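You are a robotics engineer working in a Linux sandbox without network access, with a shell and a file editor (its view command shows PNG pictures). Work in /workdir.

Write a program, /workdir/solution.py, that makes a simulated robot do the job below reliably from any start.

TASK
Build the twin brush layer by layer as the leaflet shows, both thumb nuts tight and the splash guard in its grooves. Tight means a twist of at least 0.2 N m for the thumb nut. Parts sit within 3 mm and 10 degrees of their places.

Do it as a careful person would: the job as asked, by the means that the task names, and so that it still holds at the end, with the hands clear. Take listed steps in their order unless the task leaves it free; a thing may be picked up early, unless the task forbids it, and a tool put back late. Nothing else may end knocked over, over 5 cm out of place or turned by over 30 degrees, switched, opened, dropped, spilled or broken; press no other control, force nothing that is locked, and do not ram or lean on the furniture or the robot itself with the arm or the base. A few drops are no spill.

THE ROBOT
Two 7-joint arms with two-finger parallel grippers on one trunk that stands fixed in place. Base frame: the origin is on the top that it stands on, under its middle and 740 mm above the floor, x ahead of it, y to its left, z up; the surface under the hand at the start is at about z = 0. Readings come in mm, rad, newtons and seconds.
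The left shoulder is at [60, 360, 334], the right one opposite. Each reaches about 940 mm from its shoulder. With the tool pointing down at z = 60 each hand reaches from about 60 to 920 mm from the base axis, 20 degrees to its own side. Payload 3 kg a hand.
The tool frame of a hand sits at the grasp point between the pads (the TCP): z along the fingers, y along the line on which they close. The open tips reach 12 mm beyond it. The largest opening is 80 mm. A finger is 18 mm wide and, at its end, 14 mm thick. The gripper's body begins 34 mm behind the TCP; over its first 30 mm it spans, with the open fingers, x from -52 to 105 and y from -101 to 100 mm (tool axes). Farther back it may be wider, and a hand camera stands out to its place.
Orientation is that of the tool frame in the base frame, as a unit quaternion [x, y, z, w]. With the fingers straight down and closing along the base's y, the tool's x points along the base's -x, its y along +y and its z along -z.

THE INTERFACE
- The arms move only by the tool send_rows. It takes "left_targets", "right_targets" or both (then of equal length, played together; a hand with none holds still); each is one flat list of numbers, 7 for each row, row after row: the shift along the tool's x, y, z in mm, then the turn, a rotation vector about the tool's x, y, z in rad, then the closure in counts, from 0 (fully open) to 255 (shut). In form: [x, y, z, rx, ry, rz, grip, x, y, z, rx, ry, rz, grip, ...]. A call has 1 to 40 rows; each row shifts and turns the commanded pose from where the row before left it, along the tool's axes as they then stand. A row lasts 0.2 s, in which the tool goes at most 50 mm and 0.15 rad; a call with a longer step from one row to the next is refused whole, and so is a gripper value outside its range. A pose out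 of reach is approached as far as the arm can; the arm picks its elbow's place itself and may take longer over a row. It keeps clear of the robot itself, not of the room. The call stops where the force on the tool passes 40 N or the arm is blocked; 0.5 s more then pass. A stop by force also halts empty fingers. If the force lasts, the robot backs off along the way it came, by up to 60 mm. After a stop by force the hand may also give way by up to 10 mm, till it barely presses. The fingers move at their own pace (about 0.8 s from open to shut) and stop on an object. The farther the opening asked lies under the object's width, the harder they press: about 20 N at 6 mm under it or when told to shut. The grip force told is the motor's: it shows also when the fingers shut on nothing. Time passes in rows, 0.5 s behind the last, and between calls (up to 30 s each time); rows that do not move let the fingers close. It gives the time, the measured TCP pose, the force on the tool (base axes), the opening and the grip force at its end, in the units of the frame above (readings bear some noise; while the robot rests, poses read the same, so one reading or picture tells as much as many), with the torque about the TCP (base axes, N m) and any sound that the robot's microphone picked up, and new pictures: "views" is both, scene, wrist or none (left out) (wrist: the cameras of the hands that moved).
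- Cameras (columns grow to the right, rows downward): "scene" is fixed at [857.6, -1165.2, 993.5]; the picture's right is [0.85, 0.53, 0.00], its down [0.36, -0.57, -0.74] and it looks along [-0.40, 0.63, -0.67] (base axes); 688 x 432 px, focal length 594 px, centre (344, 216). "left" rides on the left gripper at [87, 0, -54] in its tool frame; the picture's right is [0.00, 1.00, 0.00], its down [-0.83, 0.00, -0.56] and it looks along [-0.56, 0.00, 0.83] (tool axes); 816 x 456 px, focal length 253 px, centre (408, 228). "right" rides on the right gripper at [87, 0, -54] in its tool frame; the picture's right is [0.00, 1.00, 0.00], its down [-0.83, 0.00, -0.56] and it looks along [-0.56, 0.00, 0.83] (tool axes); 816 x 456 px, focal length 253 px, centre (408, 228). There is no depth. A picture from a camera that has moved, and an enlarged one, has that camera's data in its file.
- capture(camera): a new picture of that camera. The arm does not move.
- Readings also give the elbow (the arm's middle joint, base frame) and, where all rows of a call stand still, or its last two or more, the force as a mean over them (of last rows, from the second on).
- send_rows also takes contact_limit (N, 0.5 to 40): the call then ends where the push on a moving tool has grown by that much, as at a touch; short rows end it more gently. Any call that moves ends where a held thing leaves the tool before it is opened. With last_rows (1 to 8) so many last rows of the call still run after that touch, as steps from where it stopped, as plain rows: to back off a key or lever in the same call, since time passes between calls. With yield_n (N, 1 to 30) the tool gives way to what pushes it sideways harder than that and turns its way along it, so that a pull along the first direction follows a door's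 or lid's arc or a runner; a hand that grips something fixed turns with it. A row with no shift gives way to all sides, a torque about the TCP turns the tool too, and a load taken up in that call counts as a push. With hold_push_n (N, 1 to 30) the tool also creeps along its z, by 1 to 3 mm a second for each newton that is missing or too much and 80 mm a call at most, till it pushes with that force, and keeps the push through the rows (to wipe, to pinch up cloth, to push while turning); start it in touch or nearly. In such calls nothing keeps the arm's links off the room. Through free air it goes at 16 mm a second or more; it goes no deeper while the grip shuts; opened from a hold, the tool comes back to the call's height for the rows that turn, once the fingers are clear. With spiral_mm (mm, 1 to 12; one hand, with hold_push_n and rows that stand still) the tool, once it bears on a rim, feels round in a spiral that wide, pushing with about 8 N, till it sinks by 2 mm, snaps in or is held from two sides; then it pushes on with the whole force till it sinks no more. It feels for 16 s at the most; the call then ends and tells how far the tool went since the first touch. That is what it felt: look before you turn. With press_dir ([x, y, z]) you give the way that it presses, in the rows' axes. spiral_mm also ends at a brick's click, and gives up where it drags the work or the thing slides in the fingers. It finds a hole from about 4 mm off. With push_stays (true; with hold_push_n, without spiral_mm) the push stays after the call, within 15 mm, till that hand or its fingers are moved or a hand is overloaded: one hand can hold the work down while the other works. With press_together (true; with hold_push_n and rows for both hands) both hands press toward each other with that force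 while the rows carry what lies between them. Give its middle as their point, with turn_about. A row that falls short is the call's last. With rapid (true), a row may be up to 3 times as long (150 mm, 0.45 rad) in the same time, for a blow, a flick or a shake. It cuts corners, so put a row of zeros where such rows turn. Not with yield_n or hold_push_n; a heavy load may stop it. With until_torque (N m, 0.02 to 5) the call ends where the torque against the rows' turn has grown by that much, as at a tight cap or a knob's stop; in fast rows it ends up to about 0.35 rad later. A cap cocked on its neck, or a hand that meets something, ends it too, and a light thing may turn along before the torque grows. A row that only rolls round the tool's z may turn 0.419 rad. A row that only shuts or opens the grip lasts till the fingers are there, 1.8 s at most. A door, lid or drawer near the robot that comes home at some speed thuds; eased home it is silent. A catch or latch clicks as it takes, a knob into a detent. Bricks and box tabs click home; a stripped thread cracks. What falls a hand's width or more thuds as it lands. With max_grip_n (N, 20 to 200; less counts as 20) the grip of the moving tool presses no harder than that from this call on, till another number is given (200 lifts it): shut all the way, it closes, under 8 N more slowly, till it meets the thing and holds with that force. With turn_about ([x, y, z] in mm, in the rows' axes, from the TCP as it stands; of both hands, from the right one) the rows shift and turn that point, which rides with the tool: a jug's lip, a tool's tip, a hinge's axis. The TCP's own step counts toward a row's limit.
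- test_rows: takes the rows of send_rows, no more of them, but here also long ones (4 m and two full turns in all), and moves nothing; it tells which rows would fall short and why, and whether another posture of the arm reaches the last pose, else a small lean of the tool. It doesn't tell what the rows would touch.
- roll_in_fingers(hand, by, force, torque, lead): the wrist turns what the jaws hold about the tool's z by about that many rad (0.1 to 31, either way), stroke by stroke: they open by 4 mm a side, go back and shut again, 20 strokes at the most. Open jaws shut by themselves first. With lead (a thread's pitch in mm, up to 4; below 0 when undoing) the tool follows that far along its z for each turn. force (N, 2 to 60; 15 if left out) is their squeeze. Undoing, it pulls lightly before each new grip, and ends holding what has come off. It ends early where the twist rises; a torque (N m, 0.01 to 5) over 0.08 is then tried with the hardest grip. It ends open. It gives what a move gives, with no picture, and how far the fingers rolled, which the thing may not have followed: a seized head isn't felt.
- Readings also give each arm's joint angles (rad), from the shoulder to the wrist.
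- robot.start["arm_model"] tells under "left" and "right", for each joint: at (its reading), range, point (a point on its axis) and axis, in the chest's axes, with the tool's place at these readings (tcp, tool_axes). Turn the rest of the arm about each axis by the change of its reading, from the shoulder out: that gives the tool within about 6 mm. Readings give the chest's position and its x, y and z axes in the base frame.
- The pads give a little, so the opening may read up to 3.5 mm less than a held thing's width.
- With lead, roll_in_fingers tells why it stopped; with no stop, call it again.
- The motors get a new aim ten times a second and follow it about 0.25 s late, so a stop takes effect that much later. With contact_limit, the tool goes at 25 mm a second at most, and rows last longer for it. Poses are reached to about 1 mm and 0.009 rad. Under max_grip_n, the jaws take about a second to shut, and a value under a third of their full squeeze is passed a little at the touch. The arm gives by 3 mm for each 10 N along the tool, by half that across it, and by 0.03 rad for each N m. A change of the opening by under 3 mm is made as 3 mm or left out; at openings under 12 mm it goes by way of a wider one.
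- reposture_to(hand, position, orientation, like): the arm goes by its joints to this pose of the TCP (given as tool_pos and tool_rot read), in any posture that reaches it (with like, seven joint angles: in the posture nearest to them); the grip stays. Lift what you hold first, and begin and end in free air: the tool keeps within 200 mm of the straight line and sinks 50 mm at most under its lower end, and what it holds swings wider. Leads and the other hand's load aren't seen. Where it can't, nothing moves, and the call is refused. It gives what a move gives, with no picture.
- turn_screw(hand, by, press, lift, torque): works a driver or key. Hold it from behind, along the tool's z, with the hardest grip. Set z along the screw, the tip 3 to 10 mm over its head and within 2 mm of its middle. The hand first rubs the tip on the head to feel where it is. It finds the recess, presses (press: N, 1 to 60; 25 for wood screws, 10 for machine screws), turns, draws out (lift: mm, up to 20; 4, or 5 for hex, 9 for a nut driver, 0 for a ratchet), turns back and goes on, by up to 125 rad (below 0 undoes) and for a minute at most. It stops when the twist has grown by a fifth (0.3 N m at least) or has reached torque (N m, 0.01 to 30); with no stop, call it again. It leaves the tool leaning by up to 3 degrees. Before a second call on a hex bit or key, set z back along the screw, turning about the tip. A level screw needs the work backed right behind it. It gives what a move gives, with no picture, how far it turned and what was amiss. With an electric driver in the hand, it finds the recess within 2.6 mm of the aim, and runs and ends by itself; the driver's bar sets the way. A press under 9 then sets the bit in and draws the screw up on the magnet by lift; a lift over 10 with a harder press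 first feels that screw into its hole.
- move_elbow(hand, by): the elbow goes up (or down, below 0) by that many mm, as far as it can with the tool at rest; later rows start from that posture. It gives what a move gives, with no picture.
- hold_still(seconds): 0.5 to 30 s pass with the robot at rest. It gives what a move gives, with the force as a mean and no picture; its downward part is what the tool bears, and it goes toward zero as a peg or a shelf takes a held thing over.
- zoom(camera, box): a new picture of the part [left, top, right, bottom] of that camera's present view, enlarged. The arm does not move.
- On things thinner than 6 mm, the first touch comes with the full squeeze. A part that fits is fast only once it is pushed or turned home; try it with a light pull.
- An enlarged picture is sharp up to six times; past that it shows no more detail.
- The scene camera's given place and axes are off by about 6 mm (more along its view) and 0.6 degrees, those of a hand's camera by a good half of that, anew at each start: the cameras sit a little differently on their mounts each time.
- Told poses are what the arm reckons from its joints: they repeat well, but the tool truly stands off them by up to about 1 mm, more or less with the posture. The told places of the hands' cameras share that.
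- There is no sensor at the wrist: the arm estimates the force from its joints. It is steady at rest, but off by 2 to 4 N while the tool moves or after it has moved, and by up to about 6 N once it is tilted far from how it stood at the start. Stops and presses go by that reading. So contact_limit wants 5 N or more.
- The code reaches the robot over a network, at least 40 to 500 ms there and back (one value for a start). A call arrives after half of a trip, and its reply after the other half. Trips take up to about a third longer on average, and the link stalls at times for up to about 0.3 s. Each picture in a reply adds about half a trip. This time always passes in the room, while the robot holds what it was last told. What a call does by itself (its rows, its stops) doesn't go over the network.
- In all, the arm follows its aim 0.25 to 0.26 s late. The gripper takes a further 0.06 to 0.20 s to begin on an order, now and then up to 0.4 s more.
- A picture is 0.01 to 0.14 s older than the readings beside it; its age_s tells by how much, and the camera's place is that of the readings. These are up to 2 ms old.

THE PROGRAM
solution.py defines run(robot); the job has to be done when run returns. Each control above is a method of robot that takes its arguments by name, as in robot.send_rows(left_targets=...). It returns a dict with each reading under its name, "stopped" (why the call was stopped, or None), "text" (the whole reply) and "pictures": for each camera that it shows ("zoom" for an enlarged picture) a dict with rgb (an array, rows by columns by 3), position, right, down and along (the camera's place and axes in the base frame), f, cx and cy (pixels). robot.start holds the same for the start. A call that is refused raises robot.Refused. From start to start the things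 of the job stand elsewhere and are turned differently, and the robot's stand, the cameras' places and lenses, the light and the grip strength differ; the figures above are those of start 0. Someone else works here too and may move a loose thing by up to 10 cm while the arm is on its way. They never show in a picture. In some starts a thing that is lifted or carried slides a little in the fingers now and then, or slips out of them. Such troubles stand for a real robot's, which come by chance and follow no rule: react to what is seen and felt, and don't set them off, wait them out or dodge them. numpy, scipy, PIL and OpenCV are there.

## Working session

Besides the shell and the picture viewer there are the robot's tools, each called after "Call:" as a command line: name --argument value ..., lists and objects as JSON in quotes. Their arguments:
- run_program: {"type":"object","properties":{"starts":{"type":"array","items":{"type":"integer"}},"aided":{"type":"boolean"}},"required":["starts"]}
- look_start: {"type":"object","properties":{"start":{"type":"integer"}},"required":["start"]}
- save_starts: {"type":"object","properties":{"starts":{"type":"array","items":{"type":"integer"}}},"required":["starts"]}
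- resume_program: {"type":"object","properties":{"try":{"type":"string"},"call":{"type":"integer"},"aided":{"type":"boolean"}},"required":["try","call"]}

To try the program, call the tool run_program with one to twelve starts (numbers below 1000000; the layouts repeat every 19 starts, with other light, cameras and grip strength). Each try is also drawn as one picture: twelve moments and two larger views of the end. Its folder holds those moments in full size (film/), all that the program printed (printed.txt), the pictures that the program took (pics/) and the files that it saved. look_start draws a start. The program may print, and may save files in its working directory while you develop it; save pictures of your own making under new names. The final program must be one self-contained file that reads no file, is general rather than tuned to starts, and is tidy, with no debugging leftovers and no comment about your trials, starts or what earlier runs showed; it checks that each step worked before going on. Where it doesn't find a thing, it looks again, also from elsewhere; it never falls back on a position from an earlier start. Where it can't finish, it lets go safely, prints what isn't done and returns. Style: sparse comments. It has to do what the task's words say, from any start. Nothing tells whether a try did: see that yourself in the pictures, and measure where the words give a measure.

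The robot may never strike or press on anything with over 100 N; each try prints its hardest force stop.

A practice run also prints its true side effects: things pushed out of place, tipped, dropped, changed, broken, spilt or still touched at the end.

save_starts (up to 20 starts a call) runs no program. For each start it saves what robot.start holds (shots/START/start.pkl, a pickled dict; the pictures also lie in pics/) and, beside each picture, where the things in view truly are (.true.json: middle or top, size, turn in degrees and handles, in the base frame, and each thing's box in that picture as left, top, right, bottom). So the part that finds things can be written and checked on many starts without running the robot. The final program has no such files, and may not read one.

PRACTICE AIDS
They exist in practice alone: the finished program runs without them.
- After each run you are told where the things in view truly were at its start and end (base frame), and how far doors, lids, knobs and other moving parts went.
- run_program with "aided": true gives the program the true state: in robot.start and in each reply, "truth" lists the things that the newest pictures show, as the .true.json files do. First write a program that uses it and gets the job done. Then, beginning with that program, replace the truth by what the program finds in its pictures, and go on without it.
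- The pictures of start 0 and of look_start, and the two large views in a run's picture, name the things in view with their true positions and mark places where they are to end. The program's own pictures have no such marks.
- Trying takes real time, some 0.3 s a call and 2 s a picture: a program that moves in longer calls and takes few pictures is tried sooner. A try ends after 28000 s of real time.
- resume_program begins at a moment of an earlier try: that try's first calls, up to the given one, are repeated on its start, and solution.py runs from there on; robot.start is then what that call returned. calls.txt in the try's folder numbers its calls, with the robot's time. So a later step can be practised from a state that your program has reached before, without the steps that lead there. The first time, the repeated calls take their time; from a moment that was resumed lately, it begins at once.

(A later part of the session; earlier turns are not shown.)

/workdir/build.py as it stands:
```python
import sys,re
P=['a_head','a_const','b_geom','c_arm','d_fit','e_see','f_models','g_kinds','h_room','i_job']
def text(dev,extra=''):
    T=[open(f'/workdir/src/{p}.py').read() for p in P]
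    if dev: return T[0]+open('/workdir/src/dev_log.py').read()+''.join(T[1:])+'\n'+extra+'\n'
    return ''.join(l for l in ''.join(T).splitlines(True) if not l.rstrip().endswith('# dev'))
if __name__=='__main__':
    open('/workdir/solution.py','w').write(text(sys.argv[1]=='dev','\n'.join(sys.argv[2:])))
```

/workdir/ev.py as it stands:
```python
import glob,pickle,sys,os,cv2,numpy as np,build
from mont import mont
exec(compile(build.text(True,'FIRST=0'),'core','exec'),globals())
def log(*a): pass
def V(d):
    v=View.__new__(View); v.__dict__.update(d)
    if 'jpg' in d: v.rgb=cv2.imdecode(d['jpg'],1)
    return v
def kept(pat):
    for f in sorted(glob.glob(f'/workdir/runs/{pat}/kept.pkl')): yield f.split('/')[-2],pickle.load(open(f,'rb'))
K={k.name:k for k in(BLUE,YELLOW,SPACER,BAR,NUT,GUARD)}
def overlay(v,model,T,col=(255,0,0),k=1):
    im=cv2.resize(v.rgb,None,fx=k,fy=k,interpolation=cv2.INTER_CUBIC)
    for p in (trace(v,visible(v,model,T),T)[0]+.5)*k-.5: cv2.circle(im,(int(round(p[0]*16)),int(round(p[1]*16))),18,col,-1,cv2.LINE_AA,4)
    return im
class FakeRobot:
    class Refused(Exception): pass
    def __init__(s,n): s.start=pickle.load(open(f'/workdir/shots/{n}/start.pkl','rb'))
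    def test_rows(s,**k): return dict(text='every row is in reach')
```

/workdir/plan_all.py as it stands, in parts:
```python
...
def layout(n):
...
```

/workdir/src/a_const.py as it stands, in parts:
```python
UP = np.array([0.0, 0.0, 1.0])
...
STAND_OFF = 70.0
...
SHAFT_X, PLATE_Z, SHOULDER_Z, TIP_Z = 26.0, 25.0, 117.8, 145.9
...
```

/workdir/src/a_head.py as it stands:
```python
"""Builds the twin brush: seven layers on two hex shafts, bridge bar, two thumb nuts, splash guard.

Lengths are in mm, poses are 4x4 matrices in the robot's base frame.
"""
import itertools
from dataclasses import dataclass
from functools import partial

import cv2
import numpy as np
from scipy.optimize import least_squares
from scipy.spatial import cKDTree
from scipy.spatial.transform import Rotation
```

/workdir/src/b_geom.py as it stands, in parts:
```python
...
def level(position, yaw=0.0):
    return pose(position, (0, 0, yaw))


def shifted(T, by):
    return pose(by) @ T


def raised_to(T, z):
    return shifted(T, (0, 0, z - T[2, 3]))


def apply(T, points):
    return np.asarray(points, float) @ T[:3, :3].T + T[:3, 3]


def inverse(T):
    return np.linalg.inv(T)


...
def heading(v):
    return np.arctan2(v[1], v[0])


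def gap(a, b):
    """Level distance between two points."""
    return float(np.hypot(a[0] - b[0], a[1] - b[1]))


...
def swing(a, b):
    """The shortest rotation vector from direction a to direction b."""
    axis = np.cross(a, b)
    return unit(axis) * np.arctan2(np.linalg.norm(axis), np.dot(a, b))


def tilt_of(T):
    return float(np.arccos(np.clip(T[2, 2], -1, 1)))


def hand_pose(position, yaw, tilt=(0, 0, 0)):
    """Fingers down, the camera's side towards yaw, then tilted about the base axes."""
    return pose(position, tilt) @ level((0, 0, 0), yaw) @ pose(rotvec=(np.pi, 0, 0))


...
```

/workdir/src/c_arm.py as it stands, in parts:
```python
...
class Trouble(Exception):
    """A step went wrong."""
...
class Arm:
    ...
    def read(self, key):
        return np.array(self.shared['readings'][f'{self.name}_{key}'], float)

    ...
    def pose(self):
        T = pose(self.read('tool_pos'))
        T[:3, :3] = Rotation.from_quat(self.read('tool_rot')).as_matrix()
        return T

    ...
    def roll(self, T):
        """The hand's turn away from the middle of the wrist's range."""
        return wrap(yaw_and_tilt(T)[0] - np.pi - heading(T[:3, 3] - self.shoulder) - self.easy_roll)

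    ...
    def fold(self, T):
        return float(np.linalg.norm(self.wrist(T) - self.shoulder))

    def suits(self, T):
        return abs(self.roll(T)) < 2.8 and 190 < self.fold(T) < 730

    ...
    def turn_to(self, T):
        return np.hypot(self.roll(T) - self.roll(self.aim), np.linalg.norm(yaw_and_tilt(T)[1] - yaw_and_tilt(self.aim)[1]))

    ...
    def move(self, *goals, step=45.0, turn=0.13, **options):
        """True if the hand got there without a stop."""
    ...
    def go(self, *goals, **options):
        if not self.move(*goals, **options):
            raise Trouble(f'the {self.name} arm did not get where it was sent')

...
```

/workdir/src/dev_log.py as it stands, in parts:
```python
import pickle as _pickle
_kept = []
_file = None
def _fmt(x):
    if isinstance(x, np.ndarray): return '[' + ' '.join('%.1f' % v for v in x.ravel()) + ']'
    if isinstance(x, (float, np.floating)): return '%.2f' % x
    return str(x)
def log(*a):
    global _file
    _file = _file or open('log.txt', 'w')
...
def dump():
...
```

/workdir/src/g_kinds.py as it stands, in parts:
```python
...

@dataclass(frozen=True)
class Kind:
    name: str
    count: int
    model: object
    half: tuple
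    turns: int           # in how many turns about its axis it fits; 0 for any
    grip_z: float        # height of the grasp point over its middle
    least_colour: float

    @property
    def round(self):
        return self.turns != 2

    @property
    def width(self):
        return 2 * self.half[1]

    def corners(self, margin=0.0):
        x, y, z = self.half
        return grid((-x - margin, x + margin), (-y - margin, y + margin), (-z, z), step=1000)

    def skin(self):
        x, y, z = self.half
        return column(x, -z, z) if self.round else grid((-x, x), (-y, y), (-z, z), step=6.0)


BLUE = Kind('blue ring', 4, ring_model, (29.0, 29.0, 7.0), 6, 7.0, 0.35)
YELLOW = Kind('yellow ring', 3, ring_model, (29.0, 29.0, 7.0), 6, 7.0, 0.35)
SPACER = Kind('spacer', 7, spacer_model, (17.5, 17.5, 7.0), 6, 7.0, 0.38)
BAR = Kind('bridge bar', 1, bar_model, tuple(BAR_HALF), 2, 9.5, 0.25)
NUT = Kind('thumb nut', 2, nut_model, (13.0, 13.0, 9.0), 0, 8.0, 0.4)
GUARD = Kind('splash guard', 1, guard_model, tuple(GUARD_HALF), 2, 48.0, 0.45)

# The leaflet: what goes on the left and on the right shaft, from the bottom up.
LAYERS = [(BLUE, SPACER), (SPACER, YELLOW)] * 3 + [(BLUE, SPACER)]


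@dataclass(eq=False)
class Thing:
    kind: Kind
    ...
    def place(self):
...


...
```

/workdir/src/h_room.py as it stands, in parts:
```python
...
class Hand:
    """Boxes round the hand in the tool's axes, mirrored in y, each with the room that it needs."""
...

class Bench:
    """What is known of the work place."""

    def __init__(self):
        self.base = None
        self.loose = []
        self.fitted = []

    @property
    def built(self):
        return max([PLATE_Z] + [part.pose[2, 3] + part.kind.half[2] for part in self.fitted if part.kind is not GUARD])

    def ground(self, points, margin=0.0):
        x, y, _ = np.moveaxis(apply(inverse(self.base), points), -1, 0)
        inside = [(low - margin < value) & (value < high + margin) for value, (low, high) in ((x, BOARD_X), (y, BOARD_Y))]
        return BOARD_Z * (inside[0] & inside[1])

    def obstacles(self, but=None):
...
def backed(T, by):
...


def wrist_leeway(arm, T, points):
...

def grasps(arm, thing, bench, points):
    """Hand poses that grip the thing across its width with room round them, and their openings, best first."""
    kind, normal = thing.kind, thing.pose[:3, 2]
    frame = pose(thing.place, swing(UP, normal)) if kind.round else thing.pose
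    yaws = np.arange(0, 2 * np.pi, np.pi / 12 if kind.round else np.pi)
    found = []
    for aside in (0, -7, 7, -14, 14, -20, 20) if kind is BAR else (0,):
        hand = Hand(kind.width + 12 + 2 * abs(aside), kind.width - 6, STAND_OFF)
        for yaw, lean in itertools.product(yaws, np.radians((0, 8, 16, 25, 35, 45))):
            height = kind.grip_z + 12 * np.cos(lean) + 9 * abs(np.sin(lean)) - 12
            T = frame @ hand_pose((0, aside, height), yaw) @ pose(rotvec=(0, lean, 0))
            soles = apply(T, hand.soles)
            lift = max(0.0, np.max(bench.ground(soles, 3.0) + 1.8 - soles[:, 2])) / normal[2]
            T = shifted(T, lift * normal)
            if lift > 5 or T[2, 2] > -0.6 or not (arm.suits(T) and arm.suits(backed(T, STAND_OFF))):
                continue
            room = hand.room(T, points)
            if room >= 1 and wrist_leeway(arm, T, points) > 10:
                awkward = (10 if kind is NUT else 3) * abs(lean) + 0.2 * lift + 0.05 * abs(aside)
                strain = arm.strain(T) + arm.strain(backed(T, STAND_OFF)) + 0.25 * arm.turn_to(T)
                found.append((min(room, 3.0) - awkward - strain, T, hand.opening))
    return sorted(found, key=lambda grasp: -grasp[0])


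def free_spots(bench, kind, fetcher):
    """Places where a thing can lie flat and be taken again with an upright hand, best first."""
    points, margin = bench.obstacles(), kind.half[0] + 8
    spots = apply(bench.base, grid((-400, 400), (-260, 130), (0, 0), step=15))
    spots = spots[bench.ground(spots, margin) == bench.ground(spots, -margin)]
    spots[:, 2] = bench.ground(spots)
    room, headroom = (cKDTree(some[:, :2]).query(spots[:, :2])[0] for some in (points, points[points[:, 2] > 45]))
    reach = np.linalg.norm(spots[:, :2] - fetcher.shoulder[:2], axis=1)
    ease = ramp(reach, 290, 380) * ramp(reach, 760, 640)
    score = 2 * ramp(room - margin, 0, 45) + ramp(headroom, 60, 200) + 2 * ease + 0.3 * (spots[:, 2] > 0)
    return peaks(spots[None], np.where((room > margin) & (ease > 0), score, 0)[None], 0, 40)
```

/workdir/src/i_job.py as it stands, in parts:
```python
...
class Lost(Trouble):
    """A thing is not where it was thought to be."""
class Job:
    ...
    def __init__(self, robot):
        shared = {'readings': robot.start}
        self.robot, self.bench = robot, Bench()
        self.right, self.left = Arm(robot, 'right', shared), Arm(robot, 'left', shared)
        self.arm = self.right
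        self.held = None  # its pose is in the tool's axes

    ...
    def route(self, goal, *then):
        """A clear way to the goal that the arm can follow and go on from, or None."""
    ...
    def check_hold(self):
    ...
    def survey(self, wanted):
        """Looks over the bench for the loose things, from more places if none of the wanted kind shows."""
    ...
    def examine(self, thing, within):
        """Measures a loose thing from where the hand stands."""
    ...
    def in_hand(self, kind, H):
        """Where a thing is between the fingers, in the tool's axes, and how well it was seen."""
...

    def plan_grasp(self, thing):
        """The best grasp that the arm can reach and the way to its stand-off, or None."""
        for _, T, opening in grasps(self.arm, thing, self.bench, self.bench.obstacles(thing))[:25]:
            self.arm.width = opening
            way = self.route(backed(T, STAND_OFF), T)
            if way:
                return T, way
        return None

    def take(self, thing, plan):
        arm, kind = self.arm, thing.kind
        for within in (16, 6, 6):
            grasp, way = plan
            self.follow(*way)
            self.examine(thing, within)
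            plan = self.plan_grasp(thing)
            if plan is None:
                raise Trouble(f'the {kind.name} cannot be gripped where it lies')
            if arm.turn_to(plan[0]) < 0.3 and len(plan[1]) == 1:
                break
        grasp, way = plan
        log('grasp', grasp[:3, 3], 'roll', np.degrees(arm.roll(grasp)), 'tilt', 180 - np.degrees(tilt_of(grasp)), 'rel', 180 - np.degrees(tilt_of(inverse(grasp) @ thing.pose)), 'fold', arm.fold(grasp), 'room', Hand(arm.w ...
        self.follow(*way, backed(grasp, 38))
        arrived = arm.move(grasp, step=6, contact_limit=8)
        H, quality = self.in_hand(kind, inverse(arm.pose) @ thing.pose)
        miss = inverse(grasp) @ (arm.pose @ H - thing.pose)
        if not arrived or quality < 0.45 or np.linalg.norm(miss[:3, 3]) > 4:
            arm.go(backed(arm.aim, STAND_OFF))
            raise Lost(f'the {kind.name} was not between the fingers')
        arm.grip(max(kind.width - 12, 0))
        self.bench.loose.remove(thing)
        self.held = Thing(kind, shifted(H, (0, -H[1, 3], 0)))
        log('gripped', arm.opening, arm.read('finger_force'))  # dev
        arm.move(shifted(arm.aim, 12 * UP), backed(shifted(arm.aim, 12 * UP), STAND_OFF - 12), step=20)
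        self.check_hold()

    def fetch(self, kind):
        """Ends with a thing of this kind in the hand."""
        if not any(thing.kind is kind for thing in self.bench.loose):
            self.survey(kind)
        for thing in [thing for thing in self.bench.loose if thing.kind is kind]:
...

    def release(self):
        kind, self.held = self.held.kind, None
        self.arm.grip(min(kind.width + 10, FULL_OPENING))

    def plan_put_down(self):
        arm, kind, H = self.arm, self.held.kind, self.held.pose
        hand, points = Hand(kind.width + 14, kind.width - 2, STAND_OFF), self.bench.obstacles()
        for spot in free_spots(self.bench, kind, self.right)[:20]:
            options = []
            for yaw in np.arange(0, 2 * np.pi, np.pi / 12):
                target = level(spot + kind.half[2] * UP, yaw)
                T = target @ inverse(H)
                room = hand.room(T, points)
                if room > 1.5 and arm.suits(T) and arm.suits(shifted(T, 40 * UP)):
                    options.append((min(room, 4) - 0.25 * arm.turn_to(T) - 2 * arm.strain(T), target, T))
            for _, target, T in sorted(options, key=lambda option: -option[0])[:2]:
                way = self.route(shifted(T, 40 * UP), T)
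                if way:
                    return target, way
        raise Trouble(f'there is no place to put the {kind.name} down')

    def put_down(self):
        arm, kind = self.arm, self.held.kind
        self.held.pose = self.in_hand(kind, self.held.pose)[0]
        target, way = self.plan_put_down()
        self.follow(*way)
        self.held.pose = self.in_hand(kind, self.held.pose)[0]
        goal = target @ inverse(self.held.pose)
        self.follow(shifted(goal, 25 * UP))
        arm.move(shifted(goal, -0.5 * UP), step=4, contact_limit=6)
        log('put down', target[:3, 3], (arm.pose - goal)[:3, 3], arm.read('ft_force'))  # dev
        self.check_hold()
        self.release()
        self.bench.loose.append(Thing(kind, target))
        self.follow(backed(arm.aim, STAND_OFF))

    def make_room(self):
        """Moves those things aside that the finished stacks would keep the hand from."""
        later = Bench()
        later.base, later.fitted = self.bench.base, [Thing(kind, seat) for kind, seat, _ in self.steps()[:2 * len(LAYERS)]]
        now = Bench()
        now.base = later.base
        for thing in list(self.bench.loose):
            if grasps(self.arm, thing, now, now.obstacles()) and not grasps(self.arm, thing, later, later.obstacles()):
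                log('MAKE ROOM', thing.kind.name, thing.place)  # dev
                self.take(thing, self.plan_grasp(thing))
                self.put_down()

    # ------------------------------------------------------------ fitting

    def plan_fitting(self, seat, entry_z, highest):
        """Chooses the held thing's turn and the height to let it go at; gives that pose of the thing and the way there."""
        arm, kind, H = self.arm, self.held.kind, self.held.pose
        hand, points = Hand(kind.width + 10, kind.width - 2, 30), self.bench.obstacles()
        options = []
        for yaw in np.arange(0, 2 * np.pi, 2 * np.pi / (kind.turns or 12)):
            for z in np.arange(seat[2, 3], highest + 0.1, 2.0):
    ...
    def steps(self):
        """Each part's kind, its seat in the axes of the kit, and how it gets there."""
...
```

```bash
cd /workdir && python3 - <<'EOF'
p='src/h_room.py'; s=open(p).read()
a=s.index('def grasps('); b=s.index('def free_spots(')
s=s[:a]+'''@dataclass
class Grasp:
    pose: np.ndarray
    hand: Hand
    final: bool          # whether the thing can be measured and fitted as it is then held
    worth: float


def grasps(arm, thing, bench):
    """Ways to grip the thing across its width with room round the hand, best first."""
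    kind, normal = thing.kind, thing.pose[:3, 2]
    points = bench.obstacles(but=thing)
    points = points[np.linalg.norm(points - thing.place, axis=1) < 450]
    frame = pose(thing.place, swing(UP, normal)) if kind.round else thing.pose
    yaws = np.arange(0, 2 * np.pi, np.pi / 16 if kind.round else np.pi)
    found = []
    for aside in (0, -7, 7, -14, 14, -20, 20) if kind is BAR else (0,):
        hand = Hand(kind.width + 12 + 2 * abs(aside), kind.width - 6, STAND_OFF)
        for yaw, lean in itertools.product(yaws, np.radians((0, 8, 16, 25, 35, 45, 55, -8, -16, -24, -35))):
            height = kind.grip_z + 12 * np.cos(lean) + 9 * abs(np.sin(lean)) - 12
            T = frame @ hand_pose((0, aside, height), yaw) @ pose(rotvec=(0, lean, 0))
            soles = apply(T, hand.soles)
            lift = max(0.0, np.max(bench.ground(soles, 3.0) + 1.8 - soles[:, 2])) / normal[2]
            T = shifted(T, lift * normal)
            if lift > 5 or T[2, 2] > -0.55 or not (arm.suits(T) and arm.suits(backed(T, STAND_OFF))):
                continue
            room = hand.room(T, points)
            if room >= 1 and wrist_leeway(arm, T, points) > 10:
                final = 0 <= lean <= kind.most_lean
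                awkward = 2.5 * abs(lean) + 0.8 * (not final) + 0.2 * lift + 0.05 * abs(aside)
                strain = arm.strain(T) + arm.strain(backed(T, STAND_OFF)) + 0.25 * arm.turn_to(T)
                found.append(Grasp(T, hand, final, 2.5 * np.log(min(room, 3.0)) - awkward - strain))
    return sorted(found, key=lambda grasp: -grasp.worth)


def blockers(arm, thing, bench):
    """The fewest loose things that have to go before this one can be gripped."""
    others = [other for other in bench.loose if other is not thing and other.kind is not GUARD]
    skins = [apply(other.pose, other.kind.skin()) for other in others]
    cleared = replace(bench, loose=[other for other in bench.loose if other.kind is GUARD])
    groups = [[other for other, skin in zip(others, skins) if grasp.hand.room(grasp.pose, skin) < 1.3]
              for grasp in grasps(arm, thing, cleared)[:20]]
    return min(filter(None, groups), key=len, default=[])


'''+s[b:]
s=s.replace('''class Bench:
    """What is known of the work place."""

    def __init__(self):
        self.base = None
        self.loose = []
        self.fitted = []
''','''@dataclass
class Bench:
    """What is known of the work place; the poses of fitted parts are in the axes of the kit."""
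    base: np.ndarray
    loose: list
    fitted: list
''')
open(p,'w').write(s)
p='src/a_head.py'; s=open(p).read()
s=s.replace("import dataclass\n","import dataclass, replace\n")
open(p,'w').write(s)
p='src/g_kinds.py'; s=open(p).read()
s=s.replace("""    least_colour: float
""","""    most_lean: float     # of the hand against its axis, if it is to be fitted from that grasp
    least_colour: float
""")
s=s.replace("6, 7.0, 0.35)","6, 7.0, 0.45, 0.35)").replace("6, 7.0, 0.38)","6, 7.0, 0.45, 0.38)").replace("2, 9.5, 0.25)","2, 9.5, 0.3, 0.25)").replace("0, 8.0, 0.4)","0, 8.0, 0.0, 0.4)").replace("2, 48.0, 0.45)","2, 48.0, 0.3, 0.45)")
open(p,'w').write(s)

p='src/i_job.py'; s=open(p).read()
s=s.replace("robot, Bench()\n","robot, Bench(None, [], [])\n")
a=s.index('    def plan_grasp('); b=s.index('    def release(')
s=s[:a]+'''    def plan_grasp(self, thing):
        """The best grasp that the arm can reach and the way to its stand-off, or None."""
        for grasp in grasps(self.arm, thing, self.bench)[:25]:
            self.arm.width = grasp.hand.opening
            way = self.route(backed(grasp.pose, STAND_OFF), grasp.pose)
            if way:
                return grasp, way
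        return None

    def take(self, thing, depth=2):
        """Picks the thing up, first moving aside what is in the way; tells how it was gripped."""
        arm, kind = self.arm, thing.kind
        plan = self.plan_grasp(thing)
        if plan is None and depth:
            for other in blockers(arm, thing, self.bench):
                log('BLOCKER', other.kind.name, other.place)  # dev
                self.take(other, depth - 1)
                self.put_down()
            plan = self.plan_grasp(thing)
        for within in (16, 6, 6):
            if plan is not None:
                self.follow(*plan[1])
                self.examine(thing, within)
                plan = self.plan_grasp(thing)
            if plan is None:
                raise Trouble(f'the {kind.name} cannot be gripped where it lies')
            grasp, way = plan
            if arm.turn_to(grasp.pose) < 0.3 and len(way) == 1:
                break
        log('grasp', grasp.pose[:3, 3], 'roll', np.degrees(arm.roll(grasp.pose)), 'tilt', 180 - np.degrees(tilt_of(grasp.pose)), 'rel', -np.degrees(np.arcsin(-(inverse(grasp.pose) @ thing.pose)[0, 2])), 'fold', arm.fold(grasp.pose), 'room', grasp.hand.room(grasp.pose, self.bench.obstacles(thing)))  # dev
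        self.follow(*way, backed(grasp.pose, 38))
        if not arm.move(grasp.pose, step=6, contact_limit=8):
            log('STOPPED', (inverse(grasp.pose) @ arm.pose)[:3, 3], arm.read('ft_force'), arm.shared['readings']['stopped'])  # dev
            arm.go(backed(arm.aim, STAND_OFF))
            raise Lost(f'the fingers met something on their way to the {kind.name}')
        H = inverse(arm.pose) @ thing.pose
        arm.grip(max(kind.width - 12, 0))
        self.bench.loose.remove(thing)
        self.held = Thing(kind, shifted(H, (0, -H[1, 3], 0)))
        log('gripped', arm.opening, arm.read('finger_force'))  # dev
        self.check_hold()
        self.follow(shifted(arm.aim, 12 * UP), backed(shifted(arm.aim, 12 * UP), STAND_OFF - 12), step=20)
        return grasp

    def fetch(self, kind):
        """Ends with a thing of this kind in the hand, held so that it can be fitted."""
        def ease(thing):
            return max((grasp.worth for grasp in grasps(self.arm, thing, self.bench)), default=-99)

        if not any(thing.kind is kind for thing in self.bench.loose):
            self.survey(kind)
        thing = max((thing for thing in self.bench.loose if thing.kind is kind), key=ease)
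        if not self.take(thing).final:
            self.take(self.put_down())

'''+s[b:]
a=s.index('    def put_down('); b=s.index('    # ------------------------------------------------------------ fitting')
s=s[:a]+'''    def put_down(self):
        """Lays the held thing on a free spot and gives it as it lies there."""
        arm, kind = self.arm, self.held.kind
        target, way = self.plan_put_down()
        self.follow(*way)
        H, quality = self.in_hand(kind, self.held.pose)
        if quality > 0.6:
            self.held.pose = H
        goal = target @ inverse(self.held.pose)
        self.follow(shifted(goal, 25 * UP))
        arm.move(shifted(goal, -0.5 * UP), step=4, contact_limit=6)
        log('put down', target[:3, 3], (arm.pose - goal)[:3, 3], arm.read('ft_force'))  # dev
        self.check_hold()
        self.release()
        self.bench.loose.append(Thing(kind, target))
        self.follow(backed(arm.aim, STAND_OFF))
        return self.bench.loose[-1]

    def make_room(self):
        """Moves those things aside that the finished stacks would keep the hand from."""
        stacks = [Thing(kind, seat) for kind, seat, _ in self.steps()[:2 * len(LAYERS)]]
        now, later = replace(self.bench, loose=[]), replace(self.bench, loose=[], fitted=stacks)
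        for thing in [thing for thing in self.bench.loose if gap(thing.place, now.base[:3, 3]) < 170]:
            if grasps(self.arm, thing, now) and not grasps(self.arm, thing, later):
                log('MAKE ROOM', thing.kind.name, thing.place)  # dev
                self.take(thing)
                self.put_down()

'''+s[b:]
open(p,'w').write(s)
EOF
cat > sim_all.py <<'EOF'
from plan_all import *
from multiprocessing import Pool
def one(n):
    J=layout(n); o=[]
    def follow(*g,**k): J.arm.aim=g[-1]; J.arm.shared['readings']={**J.arm.shared['readings'],'right_tool_pos':g[-1][:3,3],'right_tool_rot':Rotation.from_matrix(g[-1][:3,:3]).as_quat(),'stopped':None}; return True
    def grip(w): J.arm.width=w; J.arm.shared['readings']={**J.arm.shared['readings'],'right_opening':w+12 if not J.held else w}
    J.follow=follow; J.arm.move=follow; J.arm.grip=grip; J.examine=lambda *a:None; J.check_hold=lambda:None; J.in_hand=lambda k,H:(H,1)
    J.survey=lambda k:J.bench.loose.append(Thing(k,level(free_spots(J.bench,k,J.arm)[0]+k.half[2]*UP)))
    def lg(*a):
        if a[0]=='BLOCKER': o.append('BLK '+a[1][:3])
        if a[0]=='grasp' and (abs(a[7])>17 or a[11]<1.8): o.append('(%d,%d)l%d t%d r%.1f'%(*a[1][:2],a[7],a[5],a[11]))
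    import ev; ev.log=lg
    follow(J.hub)
    try:
        J.make_room()
        for kind,seat,fit in J.steps():
            J.fetch(kind)
            ez=TIP_Z+kind.half[2]+8
            if kind is GUARD: t,w=J.plan_fitting(seat,106,seat[2,3]+6)
            elif kind is NUT: t,w=J.plan_fitting(raised_to(seat,152),160,160)
            else: t,w=J.plan_fitting(seat,ez,max(seat[2,3],SHOULDER_Z+1))
            follow(raised_to(w[-1],200)); J.held=None; J.bench.fitted.append(Thing(kind,seat))
    except Trouble as e: o.append('FAIL %s'%e)
    return '%d %s'%(n,'; '.join(o))
if __name__=='__main__':
    with Pool(os.cpu_count()) as p:
        for r in p.imap(one,range(19)): print(r,flush=True)
EOF
nproc; export OMP_NUM_THREADS=1 OPENBLAS_NUM_THREADS=1; time python3 sim_all.py
```

```text
2
0 (222,-272)l55 t36 r3.3; FAIL there is no place to put the yellow ring down
1 BLK blu; (281,-426)l24 t17 r4.7; (694,-333)l-34 t9 r1.9; FAIL there is no place to put the spacer down
2 (190,-160)l24 t24 r5.0; (221,-353)l24 t24 r4.5; (40,-208)l34 t34 r2.5
3 (118,-185)l45 t34 r3.0; (210,-286)l45 t36 r2.8
4 (203,-193)l24 t24 r5.0; (268,-342)l34 t26 r4.1; (75,-128)l55 t35 r2.0; FAIL there is no place to put the spacer down
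5 (248,-257)l24 t24 r4.2; (322,53)l-23 t23 r1.5
6 BLK blu; (299,-370)l24 t19 r4.4; (89,-150)l45 t28 r4.4; (303,-40)l-23 t23 r1.9
7 (267,-367)l24 t24 r4.5; (112,-118)l24 t24 r3.7; (208,-290)l24 t24 r4.5
8 BLK yel; (292,-369)l24 t17 r5.0; (267,-267)l24 t24 r3.0; (164,-195)l24 t24 r5.0; (105,-88)l24 t24 r3.4
9 (149,-172)l24 t24 r5.0; (245,-296)l45 t29 r3.6; (323,57)l-23 t23 r1.5
10 (298,85)l-23 t23 r2.7; (241,-364)l24 t24 r4.5; (45,-160)l34 t34 r2.5
11 (248,-305)l45 t30 r3.5; (143,-194)l55 t37 r3.1; FAIL there is no place to put the blue ring down
12 (119,-207)l24 t24 r4.5; (246,-379)l24 t24 r4.5; (211,-262)l55 t37 r3.1; FAIL there is no place to put the blue ring down
13 (264,-420)l24 t24 r4.5; (248,-206)l24 t24 r5.0; (90,-202)l24 t24 r4.5
14 (287,-422)l24 t24 r4.5; (530,-215)l24 t24 r2.9; (214,-182)l24 t24 r5.0; (100,-121)l24 t24 r4.1
15 (185,-148)l24 t24 r5.0; (269,-364)l24 t24 r3.2
16 (102,-165)l45 t34 r3.2; (213,-264)l55 t37 r3.1; FAIL there is no place to put the blue ring down
17 (198,-248)l55 t36 r3.3; FAIL there is no place to put the blue ring down
18 (239,-357)l24 t24 r4.5; (195,-248)l55 t38 r2.7; FAIL there is no place to put the blue ring down
real	4m11.943s
user	7m48.293s
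sys	0m11.962s
```

```bash
cd /workdir && python3 - <<'EOF'
p='src/i_job.py'; s=open(p).read()
a=s.index('    def plan_put_down('); b=s.index('    def make_room(')
s=s[:a]+'''    def laid_on(self, spot, yaw):
        """The hand's pose when the held thing touches down on this spot, as flat as the hand's body allows."""
        H = self.held.pose
        T = hand_pose((0, 0, 0), yaw) @ pose(rotvec=(0, np.clip(lean_of(H), -0.35, 0.6), 0))
        lowest = apply(T @ H, self.held.kind.skin())[:, 2].min()
        return shifted(T, spot - (*(T @ H)[:2, 3], lowest))

    def plan_put_down(self):
        arm, kind = self.arm, self.held.kind
        hand, points = Hand(kind.width + 14, kind.width - 2, STAND_OFF), self.bench.obstacles()
        for spot in free_spots(self.bench, kind, self.right)[:20]:
            options = []
            for yaw in np.arange(0, 2 * np.pi, np.pi / 12):
                T = self.laid_on(spot, yaw)
                room = hand.room(T, points)
                if room > 1.5 and arm.suits(T) and arm.suits(shifted(T, 40 * UP)):
                    options.append((min(room, 4) - 0.25 * arm.turn_to(T) - 2 * arm.strain(T), yaw, T))
            for _, yaw, T in sorted(options, key=lambda option: -option[0])[:2]:
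                way = self.route(shifted(T, 40 * UP), T)
                if way:
                    return spot, yaw, way
        raise Trouble(f'there is no place to put the {kind.name} down')

    def put_down(self):
        """Lays the held thing on a free spot and gives it as it lies there."""
        arm, kind = self.arm, self.held.kind
        spot, yaw, way = self.plan_put_down()
        self.follow(*way)
        H, quality = self.in_hand(kind, self.held.pose)
        if quality > 0.6:
            self.held.pose = H
        goal = self.laid_on(spot, yaw)
        self.follow(shifted(goal, 20 * UP))
        arm.move(shifted(goal, -0.5 * UP), step=4, contact_limit=6)
        log('put down', spot, (arm.pose - goal)[:3, 3], arm.read('ft_force'))  # dev
        self.check_hold()
        lying = Thing(kind, level(spot + kind.half[2] * UP, heading((goal @ self.held.pose)[:3, 0])))
        self.release()
        self.bench.loose.append(lying)
        self.follow(backed(arm.aim, STAND_OFF))
        return lying

'''+s[b:]
s=s.replace("-np.degrees(np.arcsin(-(inverse(grasp.pose) @ thing.pose)[0, 2]))","np.degrees(lean_of(inverse(grasp.pose) @ thing.pose))")
open(p,'w').write(s)
p='src/b_geom.py'; s=open(p).read()
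s=s.replace('''def hand_pose(''','''def lean_of(H):
    """How far the hand leans, camera side up, against the axis of a thing that has this pose in the tool's axes."""
    return float(np.arctan2(H[0, 2], -H[2, 2]))


def hand_pose(''')
open(p,'w').write(s)
p='src/h_room.py'; s=open(p).read()
s=s.replace("awkward = 2.5 * abs(lean) +","awkward = 2 * abs(lean) + 2 * lean ** 2 +")
open(p,'w').write(s)
EOF
python3 build.py dev FIRST=0
```

```text
(no output)
```

Call:
run_program --starts '[5,8,17]' --aided true

```text
start 5: the program crashed; ended at 361 s after 247 calls; force stops 0; side effects: tr spacer2 is still touched; picture: runs/013_start5/film.png
truly, at the start (base frame, mm): blue brush ring middle [450.0, -405.0, 16.0], turned -42.0 degrees; spacer middle [596.0, -405.0, 16.0], turned -45.0 degrees; yellow brush ring middle [438.0, -546.0, 7.0], turned -110.0 degrees; spacer middle [462.0, -134.0, 16.0], turned -19.0 degrees; blue brush ring middle [390.0, -74.0, 16.0], turned 148.0 degrees; spacer middle [513.0, -164.0, 16.0], turned -42.0 degrees; yellow brush ring middle [520.0, -356.0, 16.0], turned 18.0 degrees; spacer middle [322.0, 53.0, 16.0], turned 9.0 degrees; blue brush ring middle [248.0, -257.0, 16.0], turned 66.0 degrees; spacer middle [609.0, -289.0, 16.0], turned 123.0 degrees; yellow brush ring middle [477.0, -640.0, 7.0], turned 150.0 degrees; spacer middle [126.0, -40.0, 16.0], turned -113.0 degrees; blue brush ring middle [260.0, -109.0, 16.0], turned -22.0 degrees; spacer middle [694.0, -568.0, 16.0], turned -41.0 degrees; bridge bar middle [357.0, -322.0, 21.0], turned -45.0 degrees; splash guard middle [283.0, 35.0, 59.0], turned -45.0 degrees
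truly, at the end (base frame, mm): blue brush ring middle [409.0, -233.0, 32.0], turned -46.0 degrees; spacer middle [446.0, -270.0, 60.0], turned -45.0 degrees; yellow brush ring middle [446.0, -270.0, 74.0], turned -45.0 degrees; blue brush ring middle [409.0, -233.0, 60.0], turned 135.0 degrees; spacer middle [408.0, -230.0, 161.0], turned 4.0 degrees; yellow brush ring middle [520.0, -356.0, 16.0], turned 18.0 degrees; spacer middle [322.0, 53.0, 16.0], turned 9.0 degrees; blue brush ring middle [248.0, -257.0, 16.0], turned 66.0 degrees; spacer middle [445.0, -271.0, 32.0], turned 135.0 degrees; yellow brush ring middle [445.0, -271.0, 46.0], turned -165.0 degrees; spacer middle [445.0, -271.0, 88.0], turned -165.0 degrees; blue brush ring middle [409.0, -233.0, 88.0], turned -45.0 degrees; spacer middle [409.0, -233.0, 46.0], turned 15.0 degrees; bridge bar middle [567.0, -529.0, 14.0], turned -60.0 degrees; splash guard middle [283.0, 35.0, 59.0], turned -45.0 degrees; thumb nut middle [240.0, 4.0, 18.0], turned -50.0 degrees
Traceback (most recent call last):
  File "solution.py", line 1266, in run
    Job(robot).build()
    ~~~~~~~~~~~~~~~~^^
  File "solution.py", line 1253, in build
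    fit(seat)
    ~~~^^^^^^
  File "solution.py", line 1198, in stack
    raise Trouble(f'the {kind.name} does not go onto the shaft')
<run_path>.Trouble: the spacer does not go onto the shaft

start 8: the program crashed; ended at 291 s after 211 calls; force stops 0; side effects: tr base is still touched; tr ring5 is still touched; picture: runs/013_start8/film.png
truly, at the start (base frame, mm): blue brush ring middle [368.0, -436.0, 10.0], turned 110.0 degrees; spacer middle [652.0, -334.0, 16.0], turned 128.0 degrees; yellow brush ring middle [294.0, -368.0, 10.0], turned -50.0 degrees; spacer middle [544.0, -176.0, 16.0], turned -114.0 degrees; blue brush ring middle [324.0, -154.0, 16.0], turned 178.0 degrees; spacer middle [605.0, -286.0, 16.0], turned 30.0 degrees; yellow brush ring middle [544.0, -339.0, 16.0], turned -12.0 degrees; spacer middle [385.0, -20.0, 16.0], turned -88.0 degrees; blue brush ring middle [164.0, -195.0, 16.0], turned 106.0 degrees; spacer middle [483.0, -114.0, 16.0], turned 27.0 degrees; yellow brush ring middle [267.0, -267.0, 16.0], turned -85.0 degrees; spacer middle [105.0, -88.0, 16.0], turned 137.0 degrees; blue brush ring middle [272.0, -67.0, 16.0], turned 21.0 degrees; spacer middle [596.0, -566.0, 16.0], turned -107.0 degrees; bridge bar middle [357.0, -322.0, 21.0], turned -45.0 degrees; splash guard middle [283.0, 35.0, 59.0], turned -45.0 degrees
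truly, at the end (base frame, mm): blue brush ring middle [368.0, -436.0, 10.0], turned 109.0 degrees; spacer middle [474.0, -271.0, 87.0], turned 130.0 degrees; yellow brush ring middle [346.0, -339.0, 22.0], turned -61.0 degrees; spacer middle [545.0, -176.0, 16.0], turned -114.0 degrees; blue brush ring middle [431.0, -231.0, 79.0], turned 130.0 degrees; spacer middle [462.0, -269.0, 62.0], turned 73.0 degrees; yellow brush ring middle [468.0, -270.0, 74.0], turned 15.0 degrees; spacer middle [385.0, -20.0, 16.0], turned -89.0 degrees; blue brush ring middle [165.0, -195.0, 16.0], turned 105.0 degrees; spacer middle [449.0, -235.0, 117.0], turned 15.0 degrees; yellow brush ring middle [446.0, -268.0, 166.0], turned -164.0 degrees; blue brush ring middle [443.0, -234.0, 105.0], turned -51.0 degrees; spacer middle [437.0, -232.0, 92.0], turned -51.0 degrees; bridge bar middle [520.0, -476.0, 14.0], turned -60.0 degrees; splash guard middle [284.0, 35.0, 59.0], turned -45.0 degrees; thumb nut middle [732.0, -352.0, 18.0], turned -158.0 degrees
the yellow ring left the fingers
Traceback (most recent call last):
  File "solution.py", line 1266, in run
    Job(robot).build()
    ~~~~~~~~~~~~~~~~^^
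  File "solution.py", line 1253, in build
    fit(seat)
    ~~~^^^^^^
  File "solution.py", line 1190, in stack
    self.follow(*way)
    ~~~~~~~~~~~^^^^^^
  File "solution.py", line 905, in follow
    raise Trouble(f'the {self.arm.name} arm did not get where it was sent')
<run_path>.Trouble: the right arm did not get where it was sent

start 17: the program crashed; ended at 175 s after 111 calls; force stops 0; side effects: tr spacer0 is still touched; picture: runs/013_start17/film.png
truly, at the start (base frame, mm): blue brush ring middle [201.0, -246.0, 14.0], turned -32.0 degrees; spacer middle [626.0, -342.0, 16.0], turned -21.0 degrees; yellow brush ring middle [417.0, -457.0, 15.0], turned 29.0 degrees; spacer middle [463.0, -114.0, 16.0], turned 123.0 degrees; blue brush ring middle [389.0, -79.0, 16.0], turned -161.0 degrees; spacer middle [549.0, -192.0, 16.0], turned 112.0 degrees; yellow brush ring middle [522.0, -334.0, 16.0], turned -149.0 degrees; spacer middle [329.0, 80.0, 16.0], turned -116.0 degrees; blue brush ring middle [76.0, -206.0, 7.0], turned -26.0 degrees; spacer middle [608.0, -279.0, 16.0], turned -70.0 degrees; yellow brush ring middle [503.0, -499.0, 16.0], turned -59.0 degrees; spacer middle [115.0, -42.0, 16.0], turned -49.0 degrees; blue brush ring middle [171.0, 34.0, 16.0], turned -106.0 degrees; spacer middle [578.0, -593.0, 16.0], turned 73.0 degrees; bridge bar middle [357.0, -322.0, 21.0], turned -45.0 degrees; splash guard middle [283.0, 35.0, 59.0], turned -45.0 degrees
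truly, at the end (base frame, mm): blue brush ring middle [201.0, -246.0, 14.0], turned -32.0 degrees; spacer middle [445.0, -266.0, 162.0], turned 3.0 degrees; yellow brush ring middle [417.0, -457.0, 15.0], turned 29.0 degrees; spacer middle [463.0, -114.0, 16.0], turned 123.0 degrees; blue brush ring middle [409.0, -232.0, 32.0], turned -166.0 degrees; spacer middle [549.0, -192.0, 16.0], turned 112.0 degrees; yellow brush ring middle [522.0, -334.0, 16.0], turned -149.0 degrees; spacer middle [329.0, 80.0, 16.0], turned -116.0 degrees; blue brush ring middle [76.0, -206.0, 7.0], turned -26.0 degrees; spacer middle [608.0, -279.0, 16.0], turned -70.0 degrees; yellow brush ring middle [503.0, -499.0, 16.0], turned -59.0 degrees; spacer middle [115.0, -42.0, 16.0], turned -49.0 degrees; blue brush ring middle [171.0, 34.0, 16.0], turned -106.0 degrees; spacer middle [578.0, -593.0, 16.0], turned 73.0 degrees; bridge bar middle [632.0, -464.0, 14.0], turned -60.0 degrees; splash guard middle [283.0, 35.0, 59.0], turned -45.0 degrees
the spacer left the fingers
Traceback (most recent call last):
  File "solution.py", line 1266, in run
    Job(robot).build()
    ~~~~~~~~~~~~~~~~^^
  File "solution.py", line 1253, in build
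    fit(seat)
    ~~~^^^^^^
  File "solution.py", line 1198, in stack
    raise Trouble(f'the {kind.name} does not go onto the shaft')
<run_path>.Trouble: the spacer does not go onto the shaft
```

```bash
cd /workdir && cut -c1-260 runs/013_start17/log.txt; echo; tail -n 45 runs/013_start5/log.txt | cut -c1-220
```

```text
calibrated [0.7 -0.7 1.2] [-0.1 0.2 0.1] [426.2 -249.9] -44.85
guard fits [0.47, 0.48, 0.76]
survey [('blu', 75, -206, 7), ('blu', 388, -79, 16), ('blu', 171, 35, 16), ('blu', 197, -245, 7), ('yel', 502, -497, 16), ('yel', 520, -332, 16), ('yel', 417, -458, 7), ('bri', 356, -321, 20), ('thu', 728, -386, 18), ('thu', 88, 2, 18), ('spa', 460, -114, 16),
MAKE ROOM bridge bar [355.5 -320.9 20.5]
examine bridge bar 0.81 [355.6 -321.0 20.1] 2.69
grasp [341.7 -334.8 30.5] roll -95.06 tilt 2.69 rel -0.00 fold 222.30 room 2.33
gripped 25.20 [31.3]
in hand bridge bar 0.67 [-0.9 0.8 10.8] change [-0.3 0.8 0.6] [-5.2 0.5 -0.1]
put down [632.8 -462.4 9.0] [-0.4 -0.2 -0.1] [0.2 0.2 0.8]
STEP blue ring [-26.0 0.0 32.0] 68.30
examine blue ring 0.65 [386.5 -78.2 17.2] 0.04
grasp [386.5 -78.2 24.2] roll -97.03 tilt 0.04 rel 0.00 fold 358.37 room 3.63
gripped 56.30 [31.1]
in hand blue ring 0.66 [-0.7 0.6 7.9] change [-1.3 0.6 0.8] [-1.3 -0.3 -1.8]
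lowered [0.1 0.4 -0.1] [-0.6 -0.2 0.6] False
base 0.84 [0.3 0.1] -44.90
STEP spacer [26.0 0.0 32.0] 93.70
examine spacer 0.87 [630.1 -341.0 16.1] 0.09
grasp [630.1 -341.0 23.1] roll -80.64 tilt 0.09 rel -0.00 fold 493.24 room 5.00
gripped 23.40 [0.0]
guard fits [0.45, 0.45, 0.76]
survey [('blu', 76, -205, 7), ('blu', 170, 34, 16), ('blu', 197, -245, 7), ('yel', 502, -497, 16), ('yel', 519, -331, 16), ('yel', 417, -458, 7), ('bri', 629, -464, 20), ('thu', 728, -387, 18), ('thu', 90, 1, 18), ('spa', 677, -342, 16), ('spa', 460, -114, 16)
STEP spacer [26.0 0.0 32.0] 119.30
examine spacer 0.83 [678.3 -339.4 16.0] 0.06
grasp [678.3 -339.4 23.0] roll 31.86 tilt 0.06 rel 0.00 fold 540.96 room 5.00
gripped 33.90 [31.0]
in hand spacer 0.64 [2.0 0.6 6.7] change [1.2 0.6 0.2] [-0.4 0.5 -0.1]
lowered [0.5 -1.1 10.6] [-0.9 -1.1 0.9] True
in hand spacer 0.70 [2.3 0.7 6.6] change [0.3 0.1 -0.1] [0.2 1.5 0.6]
lowered [0.3 1.0 18.8] [0.2 0.6 1.2] True
in hand spacer 0.70 [2.3 0.7 6.6] change [0.0 -0.0 0.0] [-0.0 0.1 0.0]
lowered [0.1 -0.5 16.5] [-0.1 0.3 0.4] True
in hand spacer 0.67 [2.5 0.7 6.5] change [0.2 0.0 -0.1] [0.1 1.5 0.3]
lowered [0.6 -0.2 15.9] [-1.5 -0.4 -0.8] True
in hand spacer 0.71 [2.9 0.7 6.2] change [0.4 -0.0 -0.3] [-0.0 3.4 0.0]
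lowered [0.1 0.5 19.4] [-0.3 0.0 0.0] True
in hand spacer 0.71 [2.9 0.7 6.3] change [-0.1 0.0 0.1] [-0.1 -0.1 -0.3]
lowered [0.5 -1.7 14.6] [0.1 0.3 1.0] True

base 0.77 [-0.2 0.2] -45.34
STEP spacer [-26.0 0.0 74.0] 217.30
examine spacer 0.85 [461.0 -134.2 16.5] 0.48
grasp [461.1 -134.2 23.5] roll -51.86 tilt 0.48 rel -0.00 fold 387.36 room 3.78
gripped 33.70 [45.2]
in hand spacer 0.62 [-0.3 0.6 6.3] change [0.3 0.6 -0.2] [-0.2 0.5 -0.4]
lowered [0.5 -0.3 -0.2] [-2.9 0.8 0.8] False
base 0.81 [0.4 -0.2] -45.48
STEP yellow ring [26.0 0.0 74.0] 241.80
examine yellow ring 0.75 [435.7 -545.0 7.6] 1.37
grasp [435.8 -544.9 14.8] roll -108.80 tilt 1.37 rel 0.00 fold 350.93 room 5.00
gripped 56.50 [45.4]
in hand yellow ring 0.75 [1.3 0.7 7.5] change [1.0 0.7 1.3] [-0.4 1.2 0.4]
lowered [-0.3 0.4 -0.0] [1.5 3.8 2.3] False
base 0.81 [-0.3 0.0] -45.44
STEP blue ring [-26.0 0.0 88.0] 268.00
examine blue ring 0.88 [259.0 -108.4 15.8] 0.28
grasp [259.0 -108.4 23.0] roll -85.39 tilt 0.28 rel 0.00 fold 254.18 room 5.00
gripped 56.30 [44.9]
in hand blue ring 0.70 [0.5 0.7 5.8] change [0.5 0.7 -1.2] [0.2 0.6 -0.3]
lowered [-0.3 0.6 -1.0] [0.7 -1.3 1.0] False
base 0.81 [0.2 -0.1] -45.50
STEP spacer [26.0 0.0 88.0] 289.10
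examine spacer 0.83 [124.4 -39.3 16.3] 0.79
grasp [124.5 -39.2 24.4] roll -89.85 tilt 8.77 rel 8.00 fold 278.98 room 3.66
gripped 33.70 [44.9]
in hand spacer 0.74 [-1.4 0.6 6.5] change [0.1 0.6 -0.5] [-0.6 -0.8 -0.3]
lowered [0.6 0.4 0.1] [1.2 -0.5 0.5] False
base 0.80 [-0.4 0.1] -45.39
STEP spacer [-26.0 0.0 102.0] 313.20
examine spacer 0.94 [512.4 -164.1 16.5] 0.14
grasp [512.4 -164.1 25.5] roll -0.91 tilt 15.88 rel 16.00 fold 458.03 room 3.53
gripped 33.70 [44.2]
in hand spacer 0.73 [-1.5 0.6 9.1] change [0.6 0.6 -0.2] [-0.1 -0.2 0.5]
lowered [0.0 -0.6 20.1] [0.0 -1.8 -0.3] True
in hand spacer 0.71 [-1.3 0.7 9.0] change [0.2 0.0 -0.1] [-0.0 1.1 -0.3]
lowered [-0.4 0.2 45.0] [0.7 -1.7 -0.3] True
in hand spacer 0.72 [-1.4 0.6 9.1] change [-0.0 -0.0 0.0] [0.1 0.0 -0.1]
lowered [0.1 -0.1 22.2] [0.2 0.0 1.1] True
in hand spacer 0.70 [-1.3 0.7 9.0] change [0.1 0.0 -0.0] [-0.1 0.0 0.1]
lowered [0.4 -0.0 22.2] [0.3 -1.2 0.3] True
in hand spacer 0.73 [-1.4 0.6 9.1] change [-0.1 -0.0 0.1] [0.0 -0.0 -0.1]
lowered [-0.2 -0.4 22.2] [1.4 -0.9 0.6] True
in hand spacer 0.69 [-1.3 0.7 9.1] change [0.1 0.0 -0.0] [0.0 0.0 0.1]
lowered [0.2 -1.3 19.2] [0.4 -0.1 -1.6] True
```

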